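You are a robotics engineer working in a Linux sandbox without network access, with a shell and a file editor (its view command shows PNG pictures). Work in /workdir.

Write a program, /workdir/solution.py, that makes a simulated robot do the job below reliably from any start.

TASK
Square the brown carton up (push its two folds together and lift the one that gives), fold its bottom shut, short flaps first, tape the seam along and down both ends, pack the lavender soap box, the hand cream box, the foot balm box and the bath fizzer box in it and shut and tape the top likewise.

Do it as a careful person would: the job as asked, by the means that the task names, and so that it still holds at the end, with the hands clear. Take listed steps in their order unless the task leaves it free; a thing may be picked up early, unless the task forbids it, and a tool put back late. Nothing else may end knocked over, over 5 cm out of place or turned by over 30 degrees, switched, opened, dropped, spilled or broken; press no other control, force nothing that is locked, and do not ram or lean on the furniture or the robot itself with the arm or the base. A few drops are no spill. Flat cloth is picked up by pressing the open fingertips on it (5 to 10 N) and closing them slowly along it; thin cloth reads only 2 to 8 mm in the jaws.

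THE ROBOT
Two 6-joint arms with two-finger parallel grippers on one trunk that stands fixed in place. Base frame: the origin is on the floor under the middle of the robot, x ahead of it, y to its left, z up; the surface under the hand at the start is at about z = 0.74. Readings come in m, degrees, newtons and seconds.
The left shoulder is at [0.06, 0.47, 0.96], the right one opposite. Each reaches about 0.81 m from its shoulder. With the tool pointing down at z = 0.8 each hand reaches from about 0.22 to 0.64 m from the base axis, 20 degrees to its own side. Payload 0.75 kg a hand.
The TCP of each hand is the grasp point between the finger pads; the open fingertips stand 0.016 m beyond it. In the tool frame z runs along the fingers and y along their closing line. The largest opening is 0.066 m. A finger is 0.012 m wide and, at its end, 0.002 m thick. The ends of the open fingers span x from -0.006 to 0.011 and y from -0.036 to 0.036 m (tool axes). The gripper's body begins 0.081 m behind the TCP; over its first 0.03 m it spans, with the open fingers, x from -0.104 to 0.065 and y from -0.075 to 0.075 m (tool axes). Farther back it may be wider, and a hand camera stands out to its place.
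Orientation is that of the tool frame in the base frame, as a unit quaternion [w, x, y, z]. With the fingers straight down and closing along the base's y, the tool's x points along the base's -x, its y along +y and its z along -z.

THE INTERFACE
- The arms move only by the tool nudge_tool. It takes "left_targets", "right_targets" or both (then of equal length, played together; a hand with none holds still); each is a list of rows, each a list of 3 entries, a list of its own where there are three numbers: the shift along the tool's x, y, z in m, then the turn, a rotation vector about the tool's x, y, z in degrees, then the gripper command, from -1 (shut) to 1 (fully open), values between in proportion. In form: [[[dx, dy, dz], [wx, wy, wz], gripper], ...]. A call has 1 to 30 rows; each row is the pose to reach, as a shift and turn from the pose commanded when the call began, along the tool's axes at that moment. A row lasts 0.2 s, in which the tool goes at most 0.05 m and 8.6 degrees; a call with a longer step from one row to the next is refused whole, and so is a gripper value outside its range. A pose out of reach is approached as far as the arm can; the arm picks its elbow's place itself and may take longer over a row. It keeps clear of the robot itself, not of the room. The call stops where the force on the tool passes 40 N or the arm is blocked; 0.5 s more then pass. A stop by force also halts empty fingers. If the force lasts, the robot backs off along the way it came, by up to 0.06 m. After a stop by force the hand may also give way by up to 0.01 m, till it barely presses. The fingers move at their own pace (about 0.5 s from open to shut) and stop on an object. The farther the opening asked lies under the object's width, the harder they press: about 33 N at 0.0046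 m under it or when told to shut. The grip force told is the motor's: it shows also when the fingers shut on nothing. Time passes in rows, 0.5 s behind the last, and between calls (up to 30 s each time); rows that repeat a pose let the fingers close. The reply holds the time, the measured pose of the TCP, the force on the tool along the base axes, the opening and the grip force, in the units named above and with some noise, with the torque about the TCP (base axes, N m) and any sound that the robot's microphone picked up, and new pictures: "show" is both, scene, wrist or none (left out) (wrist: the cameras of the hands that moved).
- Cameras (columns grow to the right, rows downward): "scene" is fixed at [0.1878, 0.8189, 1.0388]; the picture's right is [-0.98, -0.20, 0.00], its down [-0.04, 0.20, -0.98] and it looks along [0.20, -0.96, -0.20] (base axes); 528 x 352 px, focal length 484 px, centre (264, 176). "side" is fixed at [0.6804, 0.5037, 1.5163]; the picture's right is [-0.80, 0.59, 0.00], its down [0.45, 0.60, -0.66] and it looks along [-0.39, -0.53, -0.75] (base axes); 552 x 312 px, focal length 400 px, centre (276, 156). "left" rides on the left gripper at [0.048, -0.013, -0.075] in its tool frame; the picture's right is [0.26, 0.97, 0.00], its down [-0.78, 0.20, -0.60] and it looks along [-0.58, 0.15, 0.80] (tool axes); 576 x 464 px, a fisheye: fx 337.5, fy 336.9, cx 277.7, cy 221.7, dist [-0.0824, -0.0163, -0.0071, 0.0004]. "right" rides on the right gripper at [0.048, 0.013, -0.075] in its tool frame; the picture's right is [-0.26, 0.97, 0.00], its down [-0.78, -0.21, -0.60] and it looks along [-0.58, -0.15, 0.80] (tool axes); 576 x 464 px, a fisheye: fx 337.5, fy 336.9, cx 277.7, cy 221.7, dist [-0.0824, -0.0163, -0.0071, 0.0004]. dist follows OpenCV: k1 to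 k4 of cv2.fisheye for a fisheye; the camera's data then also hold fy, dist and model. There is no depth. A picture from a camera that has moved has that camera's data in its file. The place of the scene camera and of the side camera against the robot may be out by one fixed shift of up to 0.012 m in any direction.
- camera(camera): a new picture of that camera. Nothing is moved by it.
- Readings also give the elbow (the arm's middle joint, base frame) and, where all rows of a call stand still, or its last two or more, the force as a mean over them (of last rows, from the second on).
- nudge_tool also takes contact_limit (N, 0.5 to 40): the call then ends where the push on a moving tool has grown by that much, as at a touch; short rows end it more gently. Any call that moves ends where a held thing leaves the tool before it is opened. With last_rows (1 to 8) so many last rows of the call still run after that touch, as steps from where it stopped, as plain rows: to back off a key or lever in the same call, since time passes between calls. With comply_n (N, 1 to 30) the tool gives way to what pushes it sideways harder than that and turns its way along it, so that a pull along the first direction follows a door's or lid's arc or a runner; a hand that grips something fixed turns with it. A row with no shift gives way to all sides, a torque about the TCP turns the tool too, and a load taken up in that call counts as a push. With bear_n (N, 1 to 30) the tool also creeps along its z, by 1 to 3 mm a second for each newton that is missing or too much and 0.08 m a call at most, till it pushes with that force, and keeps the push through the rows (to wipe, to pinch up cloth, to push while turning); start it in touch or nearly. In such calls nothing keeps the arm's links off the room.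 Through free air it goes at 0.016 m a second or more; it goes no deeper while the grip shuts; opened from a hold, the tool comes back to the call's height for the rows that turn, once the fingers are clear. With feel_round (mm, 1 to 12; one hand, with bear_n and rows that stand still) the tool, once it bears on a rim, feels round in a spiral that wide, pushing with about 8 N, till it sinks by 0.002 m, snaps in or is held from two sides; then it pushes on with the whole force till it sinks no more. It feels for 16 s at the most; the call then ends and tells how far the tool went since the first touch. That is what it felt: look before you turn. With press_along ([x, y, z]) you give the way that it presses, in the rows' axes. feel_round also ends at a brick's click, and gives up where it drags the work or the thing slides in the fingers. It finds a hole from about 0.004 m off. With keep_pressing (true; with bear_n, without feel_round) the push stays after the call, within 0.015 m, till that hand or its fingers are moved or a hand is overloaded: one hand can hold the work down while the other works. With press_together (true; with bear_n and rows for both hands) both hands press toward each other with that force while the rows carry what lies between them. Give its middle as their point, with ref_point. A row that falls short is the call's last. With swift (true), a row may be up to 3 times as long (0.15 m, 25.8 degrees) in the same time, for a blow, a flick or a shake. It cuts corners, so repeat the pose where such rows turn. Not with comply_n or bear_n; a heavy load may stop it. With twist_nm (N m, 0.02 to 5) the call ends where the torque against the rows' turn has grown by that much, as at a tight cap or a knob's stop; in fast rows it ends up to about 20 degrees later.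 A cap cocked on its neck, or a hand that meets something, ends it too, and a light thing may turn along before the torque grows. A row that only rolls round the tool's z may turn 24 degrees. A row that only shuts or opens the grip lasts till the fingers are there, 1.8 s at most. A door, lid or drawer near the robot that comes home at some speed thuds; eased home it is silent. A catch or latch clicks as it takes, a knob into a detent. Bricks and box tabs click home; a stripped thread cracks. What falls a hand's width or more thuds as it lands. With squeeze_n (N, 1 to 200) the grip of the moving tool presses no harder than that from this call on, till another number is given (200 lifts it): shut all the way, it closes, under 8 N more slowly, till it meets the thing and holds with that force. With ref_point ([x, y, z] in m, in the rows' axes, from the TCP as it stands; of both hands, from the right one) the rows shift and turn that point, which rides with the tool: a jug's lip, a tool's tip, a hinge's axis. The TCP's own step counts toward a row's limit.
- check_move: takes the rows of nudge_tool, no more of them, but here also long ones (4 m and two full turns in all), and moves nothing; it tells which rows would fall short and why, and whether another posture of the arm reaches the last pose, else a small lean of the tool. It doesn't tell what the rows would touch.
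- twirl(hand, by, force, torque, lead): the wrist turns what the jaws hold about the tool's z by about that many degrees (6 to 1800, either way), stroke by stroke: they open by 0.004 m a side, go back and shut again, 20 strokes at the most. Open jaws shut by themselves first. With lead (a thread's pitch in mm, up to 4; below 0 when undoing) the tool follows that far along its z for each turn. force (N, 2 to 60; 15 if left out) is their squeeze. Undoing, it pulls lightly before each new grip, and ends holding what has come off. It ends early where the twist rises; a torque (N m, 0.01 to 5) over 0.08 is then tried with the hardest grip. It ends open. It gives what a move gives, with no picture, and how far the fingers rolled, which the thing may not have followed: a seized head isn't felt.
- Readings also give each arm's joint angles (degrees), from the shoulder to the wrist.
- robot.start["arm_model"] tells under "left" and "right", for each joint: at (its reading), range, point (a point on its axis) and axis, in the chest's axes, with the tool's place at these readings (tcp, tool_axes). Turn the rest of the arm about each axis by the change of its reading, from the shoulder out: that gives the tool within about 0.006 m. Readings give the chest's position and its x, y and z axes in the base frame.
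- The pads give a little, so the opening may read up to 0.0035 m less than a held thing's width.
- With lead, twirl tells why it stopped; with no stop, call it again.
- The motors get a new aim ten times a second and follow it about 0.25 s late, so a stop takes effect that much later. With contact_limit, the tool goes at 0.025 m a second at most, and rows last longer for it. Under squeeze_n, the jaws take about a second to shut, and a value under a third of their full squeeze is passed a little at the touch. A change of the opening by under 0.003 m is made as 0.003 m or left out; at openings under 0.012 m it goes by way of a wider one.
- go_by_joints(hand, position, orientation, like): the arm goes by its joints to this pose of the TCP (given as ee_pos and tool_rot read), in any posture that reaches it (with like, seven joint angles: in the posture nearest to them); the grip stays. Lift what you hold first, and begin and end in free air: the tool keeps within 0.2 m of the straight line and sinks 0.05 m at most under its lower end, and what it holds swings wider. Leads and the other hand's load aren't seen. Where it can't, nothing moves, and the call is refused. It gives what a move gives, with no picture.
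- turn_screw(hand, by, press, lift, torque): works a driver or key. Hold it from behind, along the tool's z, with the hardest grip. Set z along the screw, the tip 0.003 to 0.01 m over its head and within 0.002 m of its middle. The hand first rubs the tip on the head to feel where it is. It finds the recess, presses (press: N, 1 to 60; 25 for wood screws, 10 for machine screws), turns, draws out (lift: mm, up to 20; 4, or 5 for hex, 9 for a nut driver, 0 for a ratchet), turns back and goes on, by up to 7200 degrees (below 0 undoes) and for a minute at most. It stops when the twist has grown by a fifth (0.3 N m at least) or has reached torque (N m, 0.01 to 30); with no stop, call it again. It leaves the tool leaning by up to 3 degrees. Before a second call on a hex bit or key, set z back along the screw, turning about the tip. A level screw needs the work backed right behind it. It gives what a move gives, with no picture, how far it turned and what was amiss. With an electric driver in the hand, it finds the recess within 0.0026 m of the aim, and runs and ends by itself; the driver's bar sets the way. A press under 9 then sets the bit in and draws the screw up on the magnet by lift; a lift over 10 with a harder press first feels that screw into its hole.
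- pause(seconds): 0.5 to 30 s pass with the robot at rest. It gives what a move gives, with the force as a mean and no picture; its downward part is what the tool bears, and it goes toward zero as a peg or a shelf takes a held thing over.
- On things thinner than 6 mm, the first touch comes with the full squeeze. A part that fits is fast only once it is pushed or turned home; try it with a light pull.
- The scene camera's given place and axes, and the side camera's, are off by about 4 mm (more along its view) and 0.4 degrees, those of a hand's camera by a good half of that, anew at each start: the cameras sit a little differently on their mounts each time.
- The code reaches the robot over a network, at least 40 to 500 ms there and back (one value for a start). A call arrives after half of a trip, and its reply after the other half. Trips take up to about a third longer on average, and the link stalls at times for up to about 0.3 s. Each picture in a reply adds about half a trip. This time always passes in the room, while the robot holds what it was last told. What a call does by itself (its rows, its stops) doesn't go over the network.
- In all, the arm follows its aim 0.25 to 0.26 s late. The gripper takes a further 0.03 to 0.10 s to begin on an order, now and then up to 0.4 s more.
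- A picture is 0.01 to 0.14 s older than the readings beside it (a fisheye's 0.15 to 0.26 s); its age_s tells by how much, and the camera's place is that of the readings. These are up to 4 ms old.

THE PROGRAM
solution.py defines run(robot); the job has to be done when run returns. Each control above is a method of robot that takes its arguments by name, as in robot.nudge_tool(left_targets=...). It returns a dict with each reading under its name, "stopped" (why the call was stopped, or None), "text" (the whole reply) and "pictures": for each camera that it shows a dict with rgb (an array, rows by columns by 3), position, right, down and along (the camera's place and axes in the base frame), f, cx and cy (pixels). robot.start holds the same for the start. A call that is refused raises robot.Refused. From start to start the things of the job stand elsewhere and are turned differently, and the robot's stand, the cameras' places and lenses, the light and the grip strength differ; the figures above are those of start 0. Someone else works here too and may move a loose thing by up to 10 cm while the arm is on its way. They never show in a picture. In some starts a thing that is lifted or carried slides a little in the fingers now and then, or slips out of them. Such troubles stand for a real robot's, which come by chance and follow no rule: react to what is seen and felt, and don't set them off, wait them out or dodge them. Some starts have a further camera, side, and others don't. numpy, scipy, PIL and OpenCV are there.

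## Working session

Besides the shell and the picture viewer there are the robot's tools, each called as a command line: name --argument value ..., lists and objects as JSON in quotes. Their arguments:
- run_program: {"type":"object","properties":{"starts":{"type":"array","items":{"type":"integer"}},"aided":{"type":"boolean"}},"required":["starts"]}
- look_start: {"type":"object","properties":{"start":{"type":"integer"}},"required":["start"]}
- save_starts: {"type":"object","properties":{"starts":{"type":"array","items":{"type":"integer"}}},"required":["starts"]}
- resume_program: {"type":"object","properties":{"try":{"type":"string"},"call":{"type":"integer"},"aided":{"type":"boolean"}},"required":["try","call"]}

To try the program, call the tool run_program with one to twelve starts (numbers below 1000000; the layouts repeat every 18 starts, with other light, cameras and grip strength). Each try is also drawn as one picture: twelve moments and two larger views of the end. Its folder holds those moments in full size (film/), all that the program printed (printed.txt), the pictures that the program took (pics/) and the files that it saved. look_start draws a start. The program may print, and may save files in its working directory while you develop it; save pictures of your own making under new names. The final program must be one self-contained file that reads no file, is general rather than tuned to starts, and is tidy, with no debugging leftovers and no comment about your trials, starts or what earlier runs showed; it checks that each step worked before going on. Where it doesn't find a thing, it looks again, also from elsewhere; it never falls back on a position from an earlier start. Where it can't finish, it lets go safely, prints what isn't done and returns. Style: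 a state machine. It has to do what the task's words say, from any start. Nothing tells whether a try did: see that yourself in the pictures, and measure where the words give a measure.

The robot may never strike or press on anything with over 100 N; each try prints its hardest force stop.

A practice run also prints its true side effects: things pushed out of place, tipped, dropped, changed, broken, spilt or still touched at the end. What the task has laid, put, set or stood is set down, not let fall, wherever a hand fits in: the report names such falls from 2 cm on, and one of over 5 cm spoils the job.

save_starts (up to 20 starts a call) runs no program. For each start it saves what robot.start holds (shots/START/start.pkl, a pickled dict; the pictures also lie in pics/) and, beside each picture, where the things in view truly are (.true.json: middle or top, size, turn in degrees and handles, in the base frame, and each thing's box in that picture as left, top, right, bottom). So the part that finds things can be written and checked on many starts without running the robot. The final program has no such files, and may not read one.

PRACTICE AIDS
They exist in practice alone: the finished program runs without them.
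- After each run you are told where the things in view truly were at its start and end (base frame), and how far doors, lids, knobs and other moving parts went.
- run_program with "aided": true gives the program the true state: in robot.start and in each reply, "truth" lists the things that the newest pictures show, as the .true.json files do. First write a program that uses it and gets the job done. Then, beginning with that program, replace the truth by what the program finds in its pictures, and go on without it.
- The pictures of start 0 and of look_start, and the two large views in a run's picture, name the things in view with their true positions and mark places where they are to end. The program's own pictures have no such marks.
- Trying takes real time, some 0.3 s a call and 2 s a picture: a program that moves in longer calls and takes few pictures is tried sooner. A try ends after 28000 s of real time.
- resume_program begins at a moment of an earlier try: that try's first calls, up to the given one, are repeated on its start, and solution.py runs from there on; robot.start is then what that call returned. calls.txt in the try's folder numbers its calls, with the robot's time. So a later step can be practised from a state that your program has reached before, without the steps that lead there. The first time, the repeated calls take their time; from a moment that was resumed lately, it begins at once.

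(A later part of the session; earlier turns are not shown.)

```bash
cd /workdir; cat src/62_boxes.py src/65_gun.py src/80_job.py; cat dev/lab.py dev/f1.py; cat tmp/build.sh tmp/use.sh tmp/out.sh tmp/tab.py
```

```text
# --------------------------------------------------------------- the boxes
# A box's frame lies in the middle of its underside, x along its length. It is gripped across its width.
# seat: x, y and yaw in the carton; lean: about its length, away from a near wall; rake: of the hand toward its end.

def is_pink(r, g, b):
    return np.minimum(np.minimum(r - g, r - b) - 0.05, b - g + 0.005) / 0.03


def is_purple(r, g, b):
    return np.minimum(np.minimum(r - g - 0.01, b - g - 0.02), b - r + 0.015) / 0.02


def is_green(r, g, b):
    return np.minimum(g - r - 0.09, g - b - 0.04) / 0.03


def is_yellow(r, g, b):
    return np.minimum(g - b - 0.15, r - g + 0.02) / 0.04


Box = namedtuple("Box", "size tint seat lean rake depth")
BOXES = {"hand cream box": Box(vec(0.115, 0.036, 0.034), is_pink, (0, -0.044, 0), 17, 10, 0.012),
         "lavender soap box": Box(vec(0.082, 0.054, 0.03), is_purple, (-0.056, 0.02, 90), -21, 7, 0.015),
         "foot balm box": Box(vec(0.072, 0.044, 0.028), is_green, (0.056, 0.021, 90), 21, 7, 0.015),
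         "bath fizzer box": Box(vec(0.052, 0.052, 0.05), is_yellow, (0.0025, 0.021, 90), 0, 7, 0.016)}


def box_grasp(box):
    return placed(FINGERTIP, aim(0) @ rot_y(-box.rake), (0, 0, box.size[2] - box.depth))


def box_seat(rim, box):
    """The tool pose that sets a box's lower edge down just over the carton's floor."""
    x, y, yaw = box.seat
    edge = vec(0, np.sign(box.lean) * box.size[1] / 2, 0)
    return rim @ placed(edge, rot_z(yaw) @ rot_x(-box.lean), vec(x, y, FLOOR + 0.003) + rot_z(yaw) @ edge) @ box_grasp(box)


def box_block(box):
    return box.size * (-0.5, -0.5, 0), box.size * (0.5, 0.5, 1)


def spot_box(views, box, near, reach, table):
    """The place within reach where most of a box's colour shows, and how much of it."""
    grid = plan_grid(on_table(*near[:2], 0), reach, 0.005, 0.7 * box.size[2])
    tinted = sum(view.sample(np.maximum(view.evidence(box.tint), 0), grid) for view in views)
    seen = sum(view.sample(view.clear, grid).astype(float) for view in views)
    in_front = grid[..., 0] < np.interp(grid[..., 1], table.ys, table.far) - 0.02
    amount = cv2.GaussianBlur(in_front * tinted / np.maximum(seen, min(2, len(views))), (0, 0), 3)
    return grid[np.unravel_index(amount.argmax(), amount.shape)], amount.max()


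def match_top(views, box, near, reach, turns):
    """The place near a given one where a box's top best fits the edges and colours in the views, and a score up to 1."""
    length, width = np.round(500 * box.size[:2]).astype(int)
    grid = plan_grid(near, reach + 0.001 * np.hypot(length, width) + 0.006, 0.001, box.size[2])
    plans = [np.dstack([np.sqrt(view.sample(view.colours(), grid)), view.sample(view.clear, grid)]) for view in views]
    tint = np.mean([view.sample(np.maximum(view.evidence(box.tint), 0), grid) for view in views], axis=0)
    middle, span, best = len(grid) // 2, int(1000 * reach), (None, -1)

    def turned(image):
        return cv2.warpAffine(image, cv2.getRotationMatrix2D((middle, middle), turn, 1), image.shape[:2])

    def window(image, size, dx=0, dy=0):
        return cv2.blur(image, size)[middle + dy - span:middle + dy + span + 1, middle + dx - span:middle + dx + span + 1]

    for turn in turns:
        sides = np.zeros((2, 4, 2 * span + 1, 2 * span + 1))
        for plan in map(turned, plans):
            seen = cv2.erode((plan[..., 3] > 0.99).astype(np.float32), np.ones((3, 3)))
            for k, (dx, dy, size, run) in enumerate(((1, 0, (1, 2 * width - 5), length), (0, 1, (2 * length - 5, 1), width))):
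                step = cv2.blur(cv2.Sobel(plan[..., :3], -1, dx, dy), (1 + 8 * dy, 1 + 8 * dx))
                edge = np.tanh(np.linalg.norm(step, axis=2) / 9) * seen
                for row, image in zip(sides, (edge, seen)):
                    row[2 * k:2 * k + 2] += [window(image, size, s * run * dx, s * run * dy) for s in (-1, 1)]
        score = np.sqrt((sides[0] + 0.03) / (sides[1] + 0.15)).mean(0) ** 2
        score *= 0.5 + 0.5 * np.tanh(window(turned(tint), (2 * length + 1, 2 * width + 1)) / 0.15)
        if score.max() > best[1]:
            row, column = np.unravel_index(score.argmax(), score.shape)
            best = near @ Pose(R=rot_z(turn)) @ Pose((0.001 * (column - span), 0.001 * (row - span), 0)), score.max()
    return best


def find_box(views, box, near, reach, table):
    """A box's place on the tray or the table and a score, or (None, 0) where its colour doesn't show."""
    spot, amount = spot_box(views, box, near, reach, table)
    if amount < 0.05:
        return None, 0
    rough = match_top(views, box, Pose((*spot[:2], TABLE + TRAY_FLOOR)), 0.025 + 0.4 * box.size[0], range(-90, 90, 5))[0]
    return match_top(views, box, rough, 0.005, range(-4, 5))


# ------------------------------------------------------------ the tape gun
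# Its frame lies on the table under its middle, x from the handle to the roller. It is taken by the handle from above;
# when lifted it swivels in the fingers by a fixed angle. Upright, its weight twists it a little in the jaws.

ROLLER, ROLLER_RADIUS = vec(0.1415, -0.0505, 0.029), 0.012
GUN_WEIGHT, GUN_MIDDLE, GUN_HANDLE, HANDLE_WIDTH = 4.5, vec(0.02, 0, 0.029), vec(-0.05, -0.018, 0.029), 0.022
GUN_PARTS = [((-0.154, -0.03, 0.01), (-0.03, -0.007, 0.048)), ((-0.02, -0.047, 0), (0.09, 0.063, 0.058)),
             ((0.09, -0.063, 0), (0.154, -0.025, 0.058))]
GUN_GRASP = Pose((-0.049, -0.018, 0.021), aim(0))
GUN_PIVOT = vec(-0.051, -0.018, 0.013)
GUN_HOLD = Pose(GUN_PIVOT, rot_y(-28)) @ Pose(-GUN_PIVOT) @ GUN_GRASP
GUN_LOAD = GUN_HOLD.inv() @ np.vstack([block_points(*part, 0.03) for part in GUN_PARTS])
END_WALL, SEAM = 0.1035 + ROLLER_RADIUS, 0.0035 + ROLLER_RADIUS


def drum(x, y, radius, low, high):
    return np.array([(x + radius * c, y + radius * s, z) for c, s in map(cos_sin, range(0, 360, 15)) for z in (low, high)])


GUN_SHAPE = [np.array([(x, -0.018 + sy * y, 0.0295 + sz * z) for x in (-0.1535, -0.033)
                       for y, z in ((0.011, 0.0125), (0.007, 0.0165)) for sy in (-1, 1) for sz in (-1, 1)]),
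             drum(0.035, 0.008, 0.054, 0.005, 0.055), drum(0.14, -0.052, ROLLER_RADIUS, 0.005, 0.053)]


def fit_gun(views, guess):
    """The gun's place on the table near a guess, and the share of its outline that fits."""
    x, share, count = fit_outline(views, is_not_mat, lambda x: [moved(guess, *x) @ part for part in GUN_SHAPE], vec(0.02, 0.02, 8))
    return moved(guess, *x), share * (count > 50)


def find_gun(view):
    """The gun's place, found by its red handle, and the share of its outline that fits."""
    grid, handle = plan_grid(on_table(0.42, -0.52, 0), 0.32, 0.004, 0.035), GUN_SHAPE[0].mean(0) * (1, 1, 0)
    place = match_plan(view.sample(view.evidence(is_red), grid), grid, [GUN_SHAPE[0] - handle], range(0, 180, 4))[0]
    return max((fit_gun([view], place @ Pose(R=rot_z(turn)) @ Pose(-handle)) for turn in (0, 180)), key=lambda fit: fit[1])


def gun_hand(rim, x, z, lean):
    """The tool pose that sets the roller at x, z in the rim's frame, the gun leaning forward by so much."""
    upright = np.array([[1.0, 0, 0], [0, 0, 1], [0, -1, 0]])
    gun = rim @ placed(ROLLER, upright @ rot_z(90 + lean), (x, 0, z))
    return gun @ Pose(GUN_HANDLE, rot_z(7.5 * cos_sin(lean)[1])) @ Pose(-GUN_HANDLE) @ GUN_HOLD


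class Stroke:
    """Leads the gun's roller along the seam through stations (x, z, lean, push along x, push along z)."""

    def __init__(self, rig, rim, station):
        self.rig, self.arm, self.rim = rig, rig.right, rim
        self.roller, self.middle = GUN_HOLD.inv() @ ROLLER, GUN_HOLD.inv() @ GUN_MIDDLE
        self.station, self.extra = np.array(station, float), np.zeros(3)
        self.q = self.arm.solve(gun_hand(rim, *station[:3]), self.arm.q)
        self.heard = ""

    def posture(self, station):
        """Joint angles that put the roller in place and, near a straight wrist, give up a little of the gun's bearing."""
        wanted, last = gun_hand(self.rim, *station[:3]), self.q

        def misfit(q):
            tool = self.arm.place(q)
            return np.r_[(tool @ self.roller - wanted @ self.roller) / 0.0003, to_rotvec(wanted.R.T @ tool.R) / 3,
                         (q - last) / vec(30, 30, 30, 2.5, 30, 30)]

        self.q = least_squares(misfit, last).x
        push = self.rim.R @ (vec(station[3], 0, station[4]) + self.extra)
        return self.q + self.arm.give(self.q, vec(0, 0, GUN_WEIGHT), self.middle) + self.arm.give(self.q, push, self.roller)

    def run(self, *stations, speed=0.025):
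        track = []
        for station in map(np.array, stations):
            step = np.abs(station - self.station)
            count = int(np.ceil(max(np.hypot(*step[:2]) / speed / ROW_TIME, step[2] / 12 / ROW_TIME, step[3:].max() / 2, 1)))
            track += [self.posture(self.station + (station - self.station) * (i + 1) / count) for i in range(count)]
            self.station = station.astype(float)
        stopped = self.rig.play({"right": [(q, SHUT) for q in track + track[-1:]]})
        self.heard += " ".join(re.findall(r"heard: .*", self.arm.reply["text"]))
        if stopped:
            raise Trouble(f"the tape gun was stopped: {stopped}")

    def error(self):
        """From where the roller is to where it should be, in the rim's frame."""
        return self.rim.R.T @ (gun_hand(self.rim, *self.station[:3]) @ self.roller - self.arm.pose @ self.roller)

    def correct(self, free, within=0.004):
        """Push against whatever holds the roller off its station along the free axes."""
        for _ in range(4):
            error = self.error() * free
            if np.abs(error).max() < within:
                return
            stiffness = self.rim.R.T @ self.arm.stiffness(self.roller) @ self.rim.R
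            self.extra = np.clip(self.extra + 0.7 * (stiffness @ error) * free, -8, 8)
            self.run(self.station)


# ----------------------------------------------------------------- the job

PARKED = {"left": Pose((0.30, 0.42, 1.06), aim(0)), "right": Pose((0.30, -0.45, 1.06), aim(0))}
LOW_THINGS = Block(Pose(), (-1, -2, 0), (2, 2, TABLE + 0.06))


class Job(Rig):
    """The state machine. Each state is a method that returns the name of the next one."""

    def __init__(self, robot):
        super().__init__(robot)
        self.table = self.flat = self.tray = None
        self.views, self.sightings = [], []
        self.things = {}

    def step(self, state):
        print(state.replace("_", " "))
        return getattr(self, state)()

    def blocks(self, *without):
        return [TABLE_TOP, STAND, self.table] + [block for name, blocks in self.things.items() if name not in without
                                                 for block in blocks]

    def space(self, hand, *without):
        return Space(self.arms[hand], self.blocks(*without), self.arms[OTHER[hand]], self.arms[hand].load)

    def travel(self, hand, goal, *without):
        route = self.space(hand, *without).route(goal)
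        if not route:
            raise Trouble(f"the {hand} hand finds no way to {np.round(self.arms[hand].place(goal).p, 3)}")
        if self.swing(hand, route):
            raise Trouble(f"the {hand} hand met something on its way")

    def go(self, hand, poses, *without):
        """Bring a hand round all obstacles to the first of these poses, in a posture that reaches the others too."""
        goal = best_posture(self.arms[hand], poses)
        if goal is None:
            raise Trouble(f"the {hand} hand cannot reach {np.round(poses[0].p, 3)}")
        self.travel(hand, goal, *without)

    def survey(self):
        """Look over the table from high up and find the flat carton and the tray roughly."""
        self.views = []
        for y, tilt in ((0.16, -20), (0.16, -38), (0.44, -20)):
            self.move(Pose((0.28, y, 1.08), aim(0, tilt)), Pose((0.28, -y - 0.04, 1.08), aim(0, tilt)), speed=0.2)
            self.views += [self.look(hand) for hand in HANDS]
        (self.flat, flat_score), (self.tray, tray_score) = (max(map(spot, self.views), key=lambda found: found[1])
                                                            for spot in (spot_flat, spot_tray))
        print(flat_score, tray_score)
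        if min(flat_score, tray_score) < 0.25:
            raise Trouble("the flat carton or the tray does not show")
        self.table = Table(self.views, [self.flat @ corners_of(*FLAT_BLOCK), self.tray @ TRAY_SHAPE])
        self.things = {"low things": [LOW_THINGS]}
        return "calibrate"

    def sight(self, hand, name, count):
        """Look at the flat carton or the tray from several postures."""
        shape, sight = {"flat": (flat_edges()[0][::6], sight_flat), "tray": (TRAY_SHAPE, sight_tray)}[name]
        place, space, found = getattr(self, name), self.space(hand), 0
        for q in telling_tour(space, viewing_postures(space, place @ shape, (0.21, 0.35), 70), count + 4):
            self.travel(hand, q)
            view = self.look(hand)
            self.views.append(view)
            camera = sight(view, place)
            if camera is not None:
                self.sightings.append(Sighting(hand, view.joints, view.mount, camera, name))
                found += 1
            if found == count:
                break
        self.go(hand, [PARKED[hand]])
        if found < count / 2:
            raise Trouble(f"the {hand} camera could not make out the {name}")

    def learn(self):
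        """Work out the arms' errors from all sightings so far."""
        self.sightings, (errors, places, misfit) = explain(self.sightings)
        print(len(self.sightings), np.round(misfit, 1), errors)
        for hand, arm in self.arms.items():
            arm.q = arm.q + errors[hand][:6] - arm.errors[:6]
            arm.errors = errors[hand]
        for view in self.views:
            view.pose = true_camera(view.hand, view.joints, view.mount, errors[view.hand])
        return places

    def calibrate(self):
        """Learn how far the motors' readings are out: the right arm's from the flat carton, the left's from the tray."""
        self.sight("right", "flat", 9)
        self.sight("left", "tray", 9)
        places = self.learn()
        self.flat, self.tray = places["flat"], places["tray"]
        self.table = Table(self.views, [self.flat @ corners_of(*FLAT_BLOCK), self.tray @ TRAY_SHAPE])
        return "take_stock"
"""dev harness: call counting, truth log, snapshots for resume_program"""
import pickle, builtins, os, time
import numpy as np
import sol
from sol import *
from PIL import Image
np.set_printoptions(precision=3,suppress=True,linewidth=170)
def log(*a):
    with open('log.txt','a') as f: builtins.print(*a,file=f)
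class Tap:
    def __init__(s,robot):
        s._r=robot; s.start=robot.start; s.Refused=robot.Refused; s.n=0; s.truth={}; s.fresh=set(); s.last=robot.start; s.verbose=True
        s.take(robot.start)
    def take(s,r):
        if r.get('pictures') and 'truth' in r:
            s.truth.update({t['name']:t for t in r['truth']}); s.fresh={t['name'] for t in r['truth']}
        if 'right_ee_pos' in r: s.last=r
    def __getattr__(s,name):
        f=getattr(s._r,name)
        def g(**kw):
            s.n+=1
            try: r=f(**kw)
            except s.Refused as e:
                log('   REFUSED',s.n,name,e); raise
            s.take(r)
            if name!='camera' and getattr(s,'job',None) and not r.get('stopped'):
                with open('rec.txt','a') as f_:
                    for h,a in s.job.arms.items():
                        old=a.reply; a.reply=r; qr=a.read_joints(); a.reply=old; qs=inverse(h,a.sent,qr)
                        if qs is not None: builtins.print(s.n,int(h=='right'),*np.round(np.r_[qs,qr,r[h+'_ft_force'],r[h+'_ft_torque']],3),file=f_)
            if name!='camera':
                extra=[l for l in r['text'].split('\n') if l.strip() and not l.startswith(('time','left_','right_','chest','left joints allow','right joints allow','stops so far'))]
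                if extra and s.verbose: log('   !',s.n,' | '.join(extra)[:330])
            return r
        return g
def key(r): return '/workdir/snaps/%.1f_%s.pkl'%(r['time'],'_'.join('%.3f'%x for x in list(r['right_ee_pos'])+list(r['left_ee_pos'])))
def nearest(r):
    import glob
    me=np.r_[r['time']*.002,r['right_ee_pos'],r['left_ee_pos']]
    def d(f):
        v=np.array([float(x) for x in os.path.basename(f)[:-4].split('_')]); v[0]*=.002
        return round(np.abs(v-me).max()/.0015),-os.path.getmtime(f)
    f=min(glob.glob('/workdir/snaps/*.pkl'),key=d); assert d(f)[0]<3,(f,d(f)); return f
def snap(job,label):
    tap=job.robot; job.wait(0.5); job.robot=None
    for a in job.arms.values(): a.reply={k:v for k,v in a.reply.items() if k not in('pictures','truth')}
    pickle.dump((job,label,tap.n,tap.truth),open(key(tap.last),'wb')); job.robot=tap
    log('SNAP',label,'call',tap.n,'t',tap.last['time'])
def begin(robot):
    tap=Tap(robot); sol.print=lambda *a:log('>>',*a)
    if robot.start.get('time',0)>0:
        job,label,tap.n,tr=pickle.load(open(nearest(robot.start),'rb')); tap.truth={**tr,**tap.truth}; job.robot=tap
        for a in job.arms.values(): a.reply=robot.start
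        log('resumed',label,tap.n); tap.job=job; return job,label
    tap.job=Job(tap); return tap.job,None
def st(job,tag=''):
    log('#%d t=%.1f %s'%(job.robot.n,job.robot.last['time'],tag),*['%s e%s %.1f° F%s w%.1f'%(h[0],np.round((a.pose.p-a.target.p)*1e3,1),a.pose.gap(a.target)[1],np.round(a.force,1),a.width*1e3) for h,a in job.arms.items()])
def pic(job,cam,name=None):
    p=job.robot.camera(camera=cam)['pictures'][cam]
    Image.fromarray(p['rgb']).save('v_%03d_%s.png'%(job.robot.n,name or cam)); return p
def carton(job,cams=('side',),tag=''):
    fr=set(); tap=job.robot
    for c in cams: pic(job,c,c+('_'+tag if tag else '')); fr|=tap.fresh
    t=tap.truth; c=t.get('brown carton',{})
    log('   carton#%d'%tap.n,tag,'' if 'brown carton' in fr else 'STALE',c.get('centre'),c.get('yaw'),c.get('tilt'),' '.join('%s=%d'%(''.join(w[0] for w in n.split()[2:]),t[n]['now']) for n in sorted(fr) if 'now' in t[n]))
def keep(view,name):
    Image.fromarray(view.rgb).save('v_%s.png'%name); pickle.dump(view,open('v_%s.pkl'%name,'wb'))
def true_flat(job):
    i=job.robot.truth['brown carton inside']
    return on_table(*i['top'][:2],i['yaw'])@Pose((0,.045,0))
def steps(job,state,until=None):
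    """run the state machine with a snapshot before each state"""
    first=True
    while state is not None and state!=until:
        if not first: snap(job,state)
        first=False; t0=time.process_time()
        state=job.step(state); log('   cpu %.1f'%(time.process_time()-t0))
    if state is not None: snap(job,state)
    return state
def truth_things(job,off=(-.003,-.008,0)):
    t=job.robot.truth; job.things={}
    for a in job.arms.values():
        if not hasattr(a,'load'): a.load=np.zeros((0,3))
    for n,x in t.items():
        if 'size' in x and 'centre' in x and 'brown' not in n:
            fr=Pose(np.array(x['centre'])+off,rot_z(x['yaw'])); h=np.array(x['size'])/2
            if 'leaflet' in n:
                job.things[n]=[Block(fr@Pose((0,-h[1],-h[2]),rot_x(-32)),(-h[0],0,0),(h[0],.2,.32))]
            else: job.things[n]=[Block(fr,-h,h)]
def truth_box(job,off=(-.003,-.008,0),cams=('scene','side'),expect=None):
    """pose of the squared carton from the truth"""
    if expect is not None and type(job.robot._r).__name__=='Fake': return expect
    seen={}
    for c in cams:
        pic(job,c); seen.update({n:job.robot.truth[n] for n in job.robot.fresh})
    P={n[13:] or 'front wall':np.array(x['centre'])+off for n,x in seen.items() if n.startswith('brown') and 'centre' in x}
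    M={'front wall':(0,.0717,0),'back wall':(0,-.0717,0),'left wall':(-.1017,0,0),'right wall':(.1017,0,0)}
    A=[M[n] for n in M if n in P]; B=[P[n] for n in M if n in P]
    for w in ('front','back','left','right'):
        for e,sg in (('top',1),('bottom',-1)):
            n='brown carton %s %s flap'%(w,e)
            if n in seen and 'pivot' in seen[n]:
                m=np.array(M[w+' wall']); A.append(m*(.07/.0717 if w in('front','back') else .1/.1017)+(0,0,sg*(.0505 if w in('front','back') else .047))); B.append(np.array(seen[n]['pivot'])+off)
    A,B=np.array(A),np.array(B); R=Rotation.align_vectors(B-B.mean(0),A-A.mean(0))[0].as_matrix(); box=Pose(B.mean(0)-R@A.mean(0),R)
    log('   box#%d'%job.robot.n,box.p,'yaw %.1f'%box.yaw,'up',box.R[2],'rms %.1f'%(1e3*np.std(box@A-B)),' '.join('%s=%d'%(''.join(w[0] for w in n.split()[2:]),x['now']) for n,x in sorted(seen.items()) if 'now' in x))
    return box
from lab import *
def run(robot):
    s,label=begin(robot); s.robot.verbose=False
    try: steps(s,'survey','take_stock')
    except Trouble as e: log('TROUBLE',e); snap(s,'trouble')
    for c in ('scene',): pic(s,c)
    t=s.robot.truth; F=true_flat(s)
    log('flat',(s.flat.p-F.p)*1e3,s.flat.yaw-F.yaw,'tray',(s.tray.p-t['grey gift tray']['centre'])*1e3,wrap(2*(s.tray.yaw-t['grey gift tray']['yaw']))/2)
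    s.robot,tap=None,s.robot; pickle.dump((s,tap.truth),open('job.pkl','wb'))
#!/bin/bash
cd /workdir; cat src/*.py > dev/sol.py
#!/bin/bash
printf "import sys\nsys.dont_write_bytecode=True\nsys.path.insert(0,'/workdir/dev')\nfrom $1 import run\n" > /workdir/solution.py
#!/bin/bash
# out.sh cols scale [glob]: newest run's log and montage
d=$(ls -d /workdir/runs/* | sort | tail -1); cut -c1-${W:-190} $d/log.txt; python3 /workdir/tmp/mont.py /workdir/tmp/a.png $1 $2 $d/${3:-v_*.png}
from col import *
def load(run,k): return pickle.load(open(f'runs/{run}_start{k}/job.pkl','rb'))
if __name__=='__main__':
  tiles=[]; S=.003
  xs=np.arange(.9,.1,-S); ys=np.arange(.7,-.85,-S); Y,X=np.meshgrid(ys,xs); G=np.stack([X,Y,np.full_like(X,.74)],-1)
  for k in (0,2,5,6,8,1):
    j,t=load('053',k); img=np.zeros(X.shape+(3,),np.uint8); best=np.zeros(X.shape)
    for v in j.views:
        d=np.linalg.norm(G-v.pose.p,axis=-1); w=v.sample(v.clear,G)*(v.pose.p[2]-.74)/d; s=v.sample(v.rgb,G); img[w>best]=s[w>best]; best=np.maximum(best,w)
    px=lambda P:np.array([((.7-p[1])/S,(.9-p[0])/S) for p in P]).astype(np.int32)
    cv2.polylines(img,[px(j.table.outline[:,0])],True,(255,255,0)); cv2.polylines(img,[px(np.c_[j.table.far,j.table.ys])],False,(255,0,255))
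    tiles.append(img)
  Image.fromarray(np.vstack([np.hstack(tiles[i:i+3]) for i in (0,3)])).save('tmp/a.png')
```

```bash
cd /workdir; cat dev/fake.py; echo ------; cat dev/e11.py; echo ------; cat dev/e12.py; echo -----; cat dev/e14.py
```

```text
"""kinematic dry run: python3 dev/fake.py <module> <snap time prefix | startN>"""
import sys,glob,pickle,os,importlib
sys.dont_write_bytecode=True
sys.path.insert(0,'/workdir/dev')
from sol import *
import lab
class Fake:
    class Refused(Exception): pass
    def __init__(s,which):
        base=pickle.load(open('/workdir/shots/%s/start.pkl'%(which[5:] if which.startswith('start') else 1),'rb')); s.pics=base['pictures']; s.truth=[]
        if which.startswith('start'):
            s.r=dict(base); j=Rig.__new__(Rig); j.arms={h:Arm(h,base) for h in HANDS}
        else:
            f=max(glob.glob('/workdir/snaps/%s_*'%which),key=os.path.getmtime); j,_,_,tr=pickle.load(open(f,'rb')); s.r=dict(j.arms['left'].reply); s.truth=list(tr.values())
        s.cmd={h:a.sent for h,a in j.arms.items()}; s.q={h:a.read_joints() for h,a in j.arms.items()}
        s.mount={h:Arm(h,base).read_pose().inv()@camera_pose(base['pictures'][h]) for h in HANDS}
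        s.start=dict(s.r,truth=s.truth)
    def reply(s):
        for h in HANDS:
            x,y,z,w=Rotation.from_matrix(s.cmd[h].R).as_quat(); s.r[h+'_ee_pos']=s.cmd[h].p.tolist(); s.r[h+'_tool_rot']=[w,x,y,z]
            s.r[h+'_joint angles']=np.insert(s.q[h]*JOINT_SIGN[h],2,0).tolist()
        return dict(s.r,stopped=None,text='',pictures={})
    def nudge_tool(s,**kw):
        for h in HANDS:
            rows=kw.get(h+'_targets')
            if not rows: continue
            assert len(rows)<=30
            p0=last=s.cmd[h]
            for sh,rv,g in rows:
                p=p0@Pose(sh,from_rotvec(rv)); d,a=last.gap(p)
                if d>.05 or a>8.6: raise s.Refused('step %.3f %.1f'%(d,a))
                q=inverse(h,p,s.q[h])
                if q is not None:
                    if np.abs(q-s.q[h]).max()>25: print('JOINT JUMP',h,np.round(s.q[h]),np.round(q))
                    s.q[h]=q
                last=p
            s.cmd[h]=last; s.r[h+'_width']=max((g+1)*.033,0); n=len(rows)
        s.r['time']+=.2*n+.7; return s.reply()
    def pause(s,seconds): s.r['time']+=seconds; return s.reply()
    def go_by_joints(s,hand,position,orientation,like=None):
        w,x,y,z=orientation; s.cmd[hand]=Pose(position,Rotation.from_quat([x,y,z,w]).as_matrix())
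        s.q[hand]=inverse(hand,s.cmd[hand],np.delete(like,2)*JOINT_SIGN[hand]); return s.reply()
    def camera(s,camera):
        p=dict(s.pics.get(camera,s.pics['scene']))
        if camera in HANDS:
            c=s.cmd[camera]@s.mount[camera]; p.update(position=c.p,right=c.R[:,0],down=c.R[:,1],along=c.R[:,2])
        return dict(pictures={camera:p},text='',stopped=None,truth=s.truth)
if __name__=='__main__':
    os.makedirs('/tmp/fake',exist_ok=True); os.chdir('/tmp/fake'); open('log.txt','w').close()
    lab.snap=lambda *a:None
    m=importlib.import_module(sys.argv[1]); m.snap=lab.snap
    f=Fake(sys.argv[2]); t0=f.r['time']; m.run(f); print('dry run ok, %.0f s'%(f.r['time']-t0))
------
from lab import *
END=vec(.004,0,.016)
def run(robot):
    s,label=begin(robot); truth_things(s)
    F=s.flat; y=F.yaw; s.things['carton']=[Block(F,(-.1,-.121,0),(.24,.121,.013))]
    RL=aim(y,41,-90); RR=aim(y+180,36,0); PL=vec(.004,np.sign(RL[2,1])*.002,.016); PR=vec(-.002,0,.016)
    L=lambda x,z,f=(0,0,0):s.left.pushing(placed(PL,RL,F@vec(x,0,z)),F.R@vec(*f))
    Rr=lambda x,z,f=(0,0,0):s.right.pushing(placed(PR,RR,F@vec(x,0,z)),F.R@vec(*f))
    tipR=lambda:F.inv()@(s.right.pose@PR); tipL=lambda:F.inv()@(s.left.pose@PL)
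    def S(tag,look=True):
        st(s,tag); log('    tips',tipL()*1e3,tipR()*1e3,'span %.1f'%(1e3*np.linalg.norm(tipR()-tipL())))
        if look: carton(s,('scene',),tag)
    s.grip('left',SHUT,1)
    s.go('left',L(-.107,.03)); s.go('right',Rr(.246,.03)); s.settle('left','right')
    s.move(left=L(-.107,.0025,(0,0,-4)),right=Rr(.246,.007,(0,0,-7)),speed=.025); S('down',False)
    s.move(left=L(-.090,.0025,(10,0,-4)),right=Rr(.246,.007,(-3,0,-7)),speed=.02); S('touch'); pic(s,'right')
    a=tipL()[0]; b=tipR()[0]
    for f,z in ((9,.025),(13,.03),(17,.03),(21,.03),(25,.03)):
        s.move(left=L(a,.0025,(max(f*.7,10),0,-5)),right=Rr(b-.001,z,(-f,0,-.08*f)),speed=.03,hold=1); S('f%d'%f)
        if s.robot.truth['brown carton left wall']['now']>6: break
        if tipR()[0]-tipL()[0]<.325: return
    else: return
    def arc(th,f):
        c,sn=cos_sin(th); B=vec(.2+.14*c,0,.14*sn); u=unit(B)
        return Rr(a+.2+.14*c,.0035+.14*sn,-f*u)
    for th in (25,45,65,90):
        s.move(left=L(a,.0025,(f*.5,0,-4)),right=arc(th,f),speed=.04); S('th%d'%th)
    pic(s,'right')
    snap(s,'popped')
------
from lab import *
END=vec(.004,0,.016)
def grasp_pose(box,side,roll,raise_,offset,gap):
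    """hand at the end wall; side -1 = left wall. roll about box x (0: bracket toward box -y)"""
    R0=np.array([[0,1,0],[0,0,-side],[-side,0,0]],float).T   # tool x, y, z in box frame
    R=rot_x(roll)@R0@rot_y(raise_)
    return box@placed(END,R,vec(side*(.1035+.006*abs(cos_sin(raise_)[1])+gap),*offset))
def run(robot):
    s,label=begin(robot); truth_things(s)
    F=s.flat; y=F.yaw
    RL=aim(y,41,-90); RR=aim(y+180,36,0); PL=vec(.004,np.sign(RL[2,1])*.002,.016); PR=vec(-.002,0,.016)
    tipR=lambda:F.inv()@(s.right.pose@PR); tipL=lambda:F.inv()@(s.left.pose@PL)
    Rr=lambda x,z,f=(0,0,0):s.right.pushing(placed(PR,RR,F@vec(x,0,z)),F.R@vec(*f))
    def S(tag,look=True):
        st(s,tag); log('    tips',tipL()*1e3,tipR()*1e3)
        if look: carton(s,('scene',),tag)
    a=tipL()[0]
    def arc(th,fx,fz):
        c,sn=cos_sin(th); return Rr(a+.2+.14*c,.0045+.14*sn,(-fx,0,-fz))
    s.move(right=[arc(t,2,1) for t in (75,60,45,33)]+[arc(33,0,0).shifted(F.R@vec(.03,0,.05))],left=placed(PL,RL,F@vec(a,0,-.003)),speed=.06); S('sprung')
    RV=aim(y+180,22,90); PV=vec(.004,np.sign(RV[2,1])*.034,.016); PR=PV; RR=RV
    def cage(th,fx,fz,back=0,up=0):
        c,sn=cos_sin(th); ahead=np.interp(th,(68,90,135),(.071,.058,.034))
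        return s.right.pushing(placed(PV,RV,F@vec(a+.2+.14*c-ahead+back,0,.007+.14*sn+up)),F.R@vec(-fx,0,-fz))
    s.move(right=cage(40,0,0,.025,.05)); s.move(right=cage(40,0,0,.02,.005),speed=.06); S('caged')
    s.move(left=s.left.pushing(placed(PL,RL,F@vec(a,0,.0025)),F.R@vec(5,0,-4)),right=[cage(t,7,3) for t in (45,58,70,82)]+[cage(94,8,5),cage(94,7,18)],speed=.06); S('94')
    s.move(left=[placed(PL,RL,F@vec(a-d,0,z)) for d,z in ((.02,.015),(.06,.09),(.17,.25))],speed=.15); S('alone')
    mid=tipR()[0]; side=tipR()[1]
    def round_(th,fx,fz):
        c,sn=cos_sin(th); return s.right.pushing(placed(PV,RV,F@vec(mid+.14*c,side,.007+.14*sn)),F.R@vec(-fx,0,-fz))
    s.move(right=[round_(100,5,18),round_(112,3,16)],speed=.05); S('112')
    for k in range(3):
        th=180-np.degrees(np.arcsin(min(1,(tipR()[2]-.007)/.14))); log('felt',th)
        if th>132: break
        if th>104: mid=tipR()[0]-.14*cos_sin(th)[0]
        s.move(right=[round_(t,1,12) for t in np.linspace(max(th,112),136,4)[1:]],speed=.05); S('135')
    s.wait(4); mid=tipR()[0]-.14*cos_sin(th)[0]
    s.move(right=[round_(t,0,2) for t in (125,112,100,88)]+[round_(86,0,0).shifted(0,0,.06)],speed=.05)
    s.box=truth_box(s); snap(s,'turn')
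    if abs(s.robot.truth['brown carton left wall']['now']-90)>12: return
    box=s.box; s.things['carton']=[Block(box,(-.104,-.074,-.121),(.104,.074,.121))]
    off=(-.012,0)
    def hands(b,gap,f=0): return [s.arms[h].pushing(grasp_pose(b,sd,40,35,off,gap),-sd*f*b.R[:,0]) for h,sd in zip(HANDS,(-1,1))]
    def turned(a,lift):
        R=rot_z(wrap(-88-box.yaw)*a/90)@box.R@rot_x(-a); c=np.array([(0,y,z) for y in (-.0735,.0735) for z in (-.121,.121)])@R.T
        return Pose((*(box.p[:2]+(vec(.39,-.08)-box.p[:2])*a/90),TABLE-c[:,2].min()+lift),R)
    log('ends up',(box.R@rot_x(-90))[2])
    way=[turned(a,.025) for a in range(0,91,10)]+[turned(90,-.002)]
    for i,h in enumerate(HANDS): s.go(h,[hands(box,.03)[i]]+[hands(b,0)[i] for b in way])
    s.settle('left','right'); s.move(*hands(box,0,6),speed=.03,hold=1); st(s,'squeezed'); pic(s,'scene')
    s.move(*[[hands(b,0,6)[i] for b in way[:6]] for i in (0,1)],speed=.06,turn=20); st(s,'half'); truth_box(s,cams=('scene',))
    s.move(*[[hands(b,0,6)[i] for b in way[6:]] for i in (0,1)],speed=.06,turn=20); st(s,'down'); truth_box(s,cams=('scene',))
    s.move(*hands(way[-1],.04),speed=.04); s.box=truth_box(s); snap(s,'flaps')
-----
from lab import *
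def pinch_pose(box,a,depth=0.0,x=0.):
    c,sn=cos_sin(a); z=vec(-sn,0,c); xx=vec(c,0,sn)
    return box@Pose((x,-.0717,-.111+depth),np.array([xx,np.cross(z,xx),z]).T)
def run(robot):
    s,label=begin(robot); truth_things(s)
    box=s.box; s.things['carton']=[Block(box,(-.104,-.074,-.121),(.104,.074,.121))]
    s.grip('left',OPEN,1)
    T=lambda d,z,f=0:s.right.pushing(placed(FINGERTIP,aim(box.yaw+180,20,90),box@vec(0.03,-.0735-z,d)),vec(0,0,-f))
    s.go('right',T(0,.03)); s.settle('right'); s.move(right=T(0,0,7),speed=.03); st(s,'on top')
    s.move(right=T(-.03,0,7),speed=.03); st(s,'dragged'); s.move(right=T(-.03,.05)); box=truth_box(s)
    s.things['carton']=[Block(box,(-.104,-.074,-.121),(.104,.074,.121))]
    hold=box.inv()@pinch_pose(box,32)
    def turned(a,lift):
        R=rot_z(wrap(-90-box.yaw)*a/90)@box.R@rot_x(-a); c=np.array([(0,y,z) for y in (-.0735,.0735) for z in (-.121,.121)])@R.T
        return Pose((*(box.p[:2]+(vec(.38,-.10)-box.p[:2])*a/90),TABLE-c[:,2].min()+lift),R)
    way=[turned(a,.015) for a in range(10,91,10)]+[turned(90,-.002)]
    s.grip('right',.04,1)
    s.go('right',[box@hold@Pose((0,0,-.05)),box@hold]+[b@hold for b in way]); s.settle('right'); log(s.right.q)
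    s.move(right=box@hold,speed=.05); s.settle('right'); pic(s,'right'); s.grip('right',SHUT,4); st(s,'pinched')
    for part in (way[:3],way[3:6],way[6:9],way[9:]):
        s.move(right=[b@hold for b in part],speed=.08,turn=25); st(s); t=truth_box(s,cams=('scene',)); b=part[-1]
        log('    off',(b.inv()@t).p*1e3,to_rotvec((b.inv()@t).R),s.right.q)
    s.grip('right',.04,3); s.move(right=s.right.target@Pose((0,0,-.06)),speed=.06); s.box=truth_box(s); snap(s,'flaps')
```

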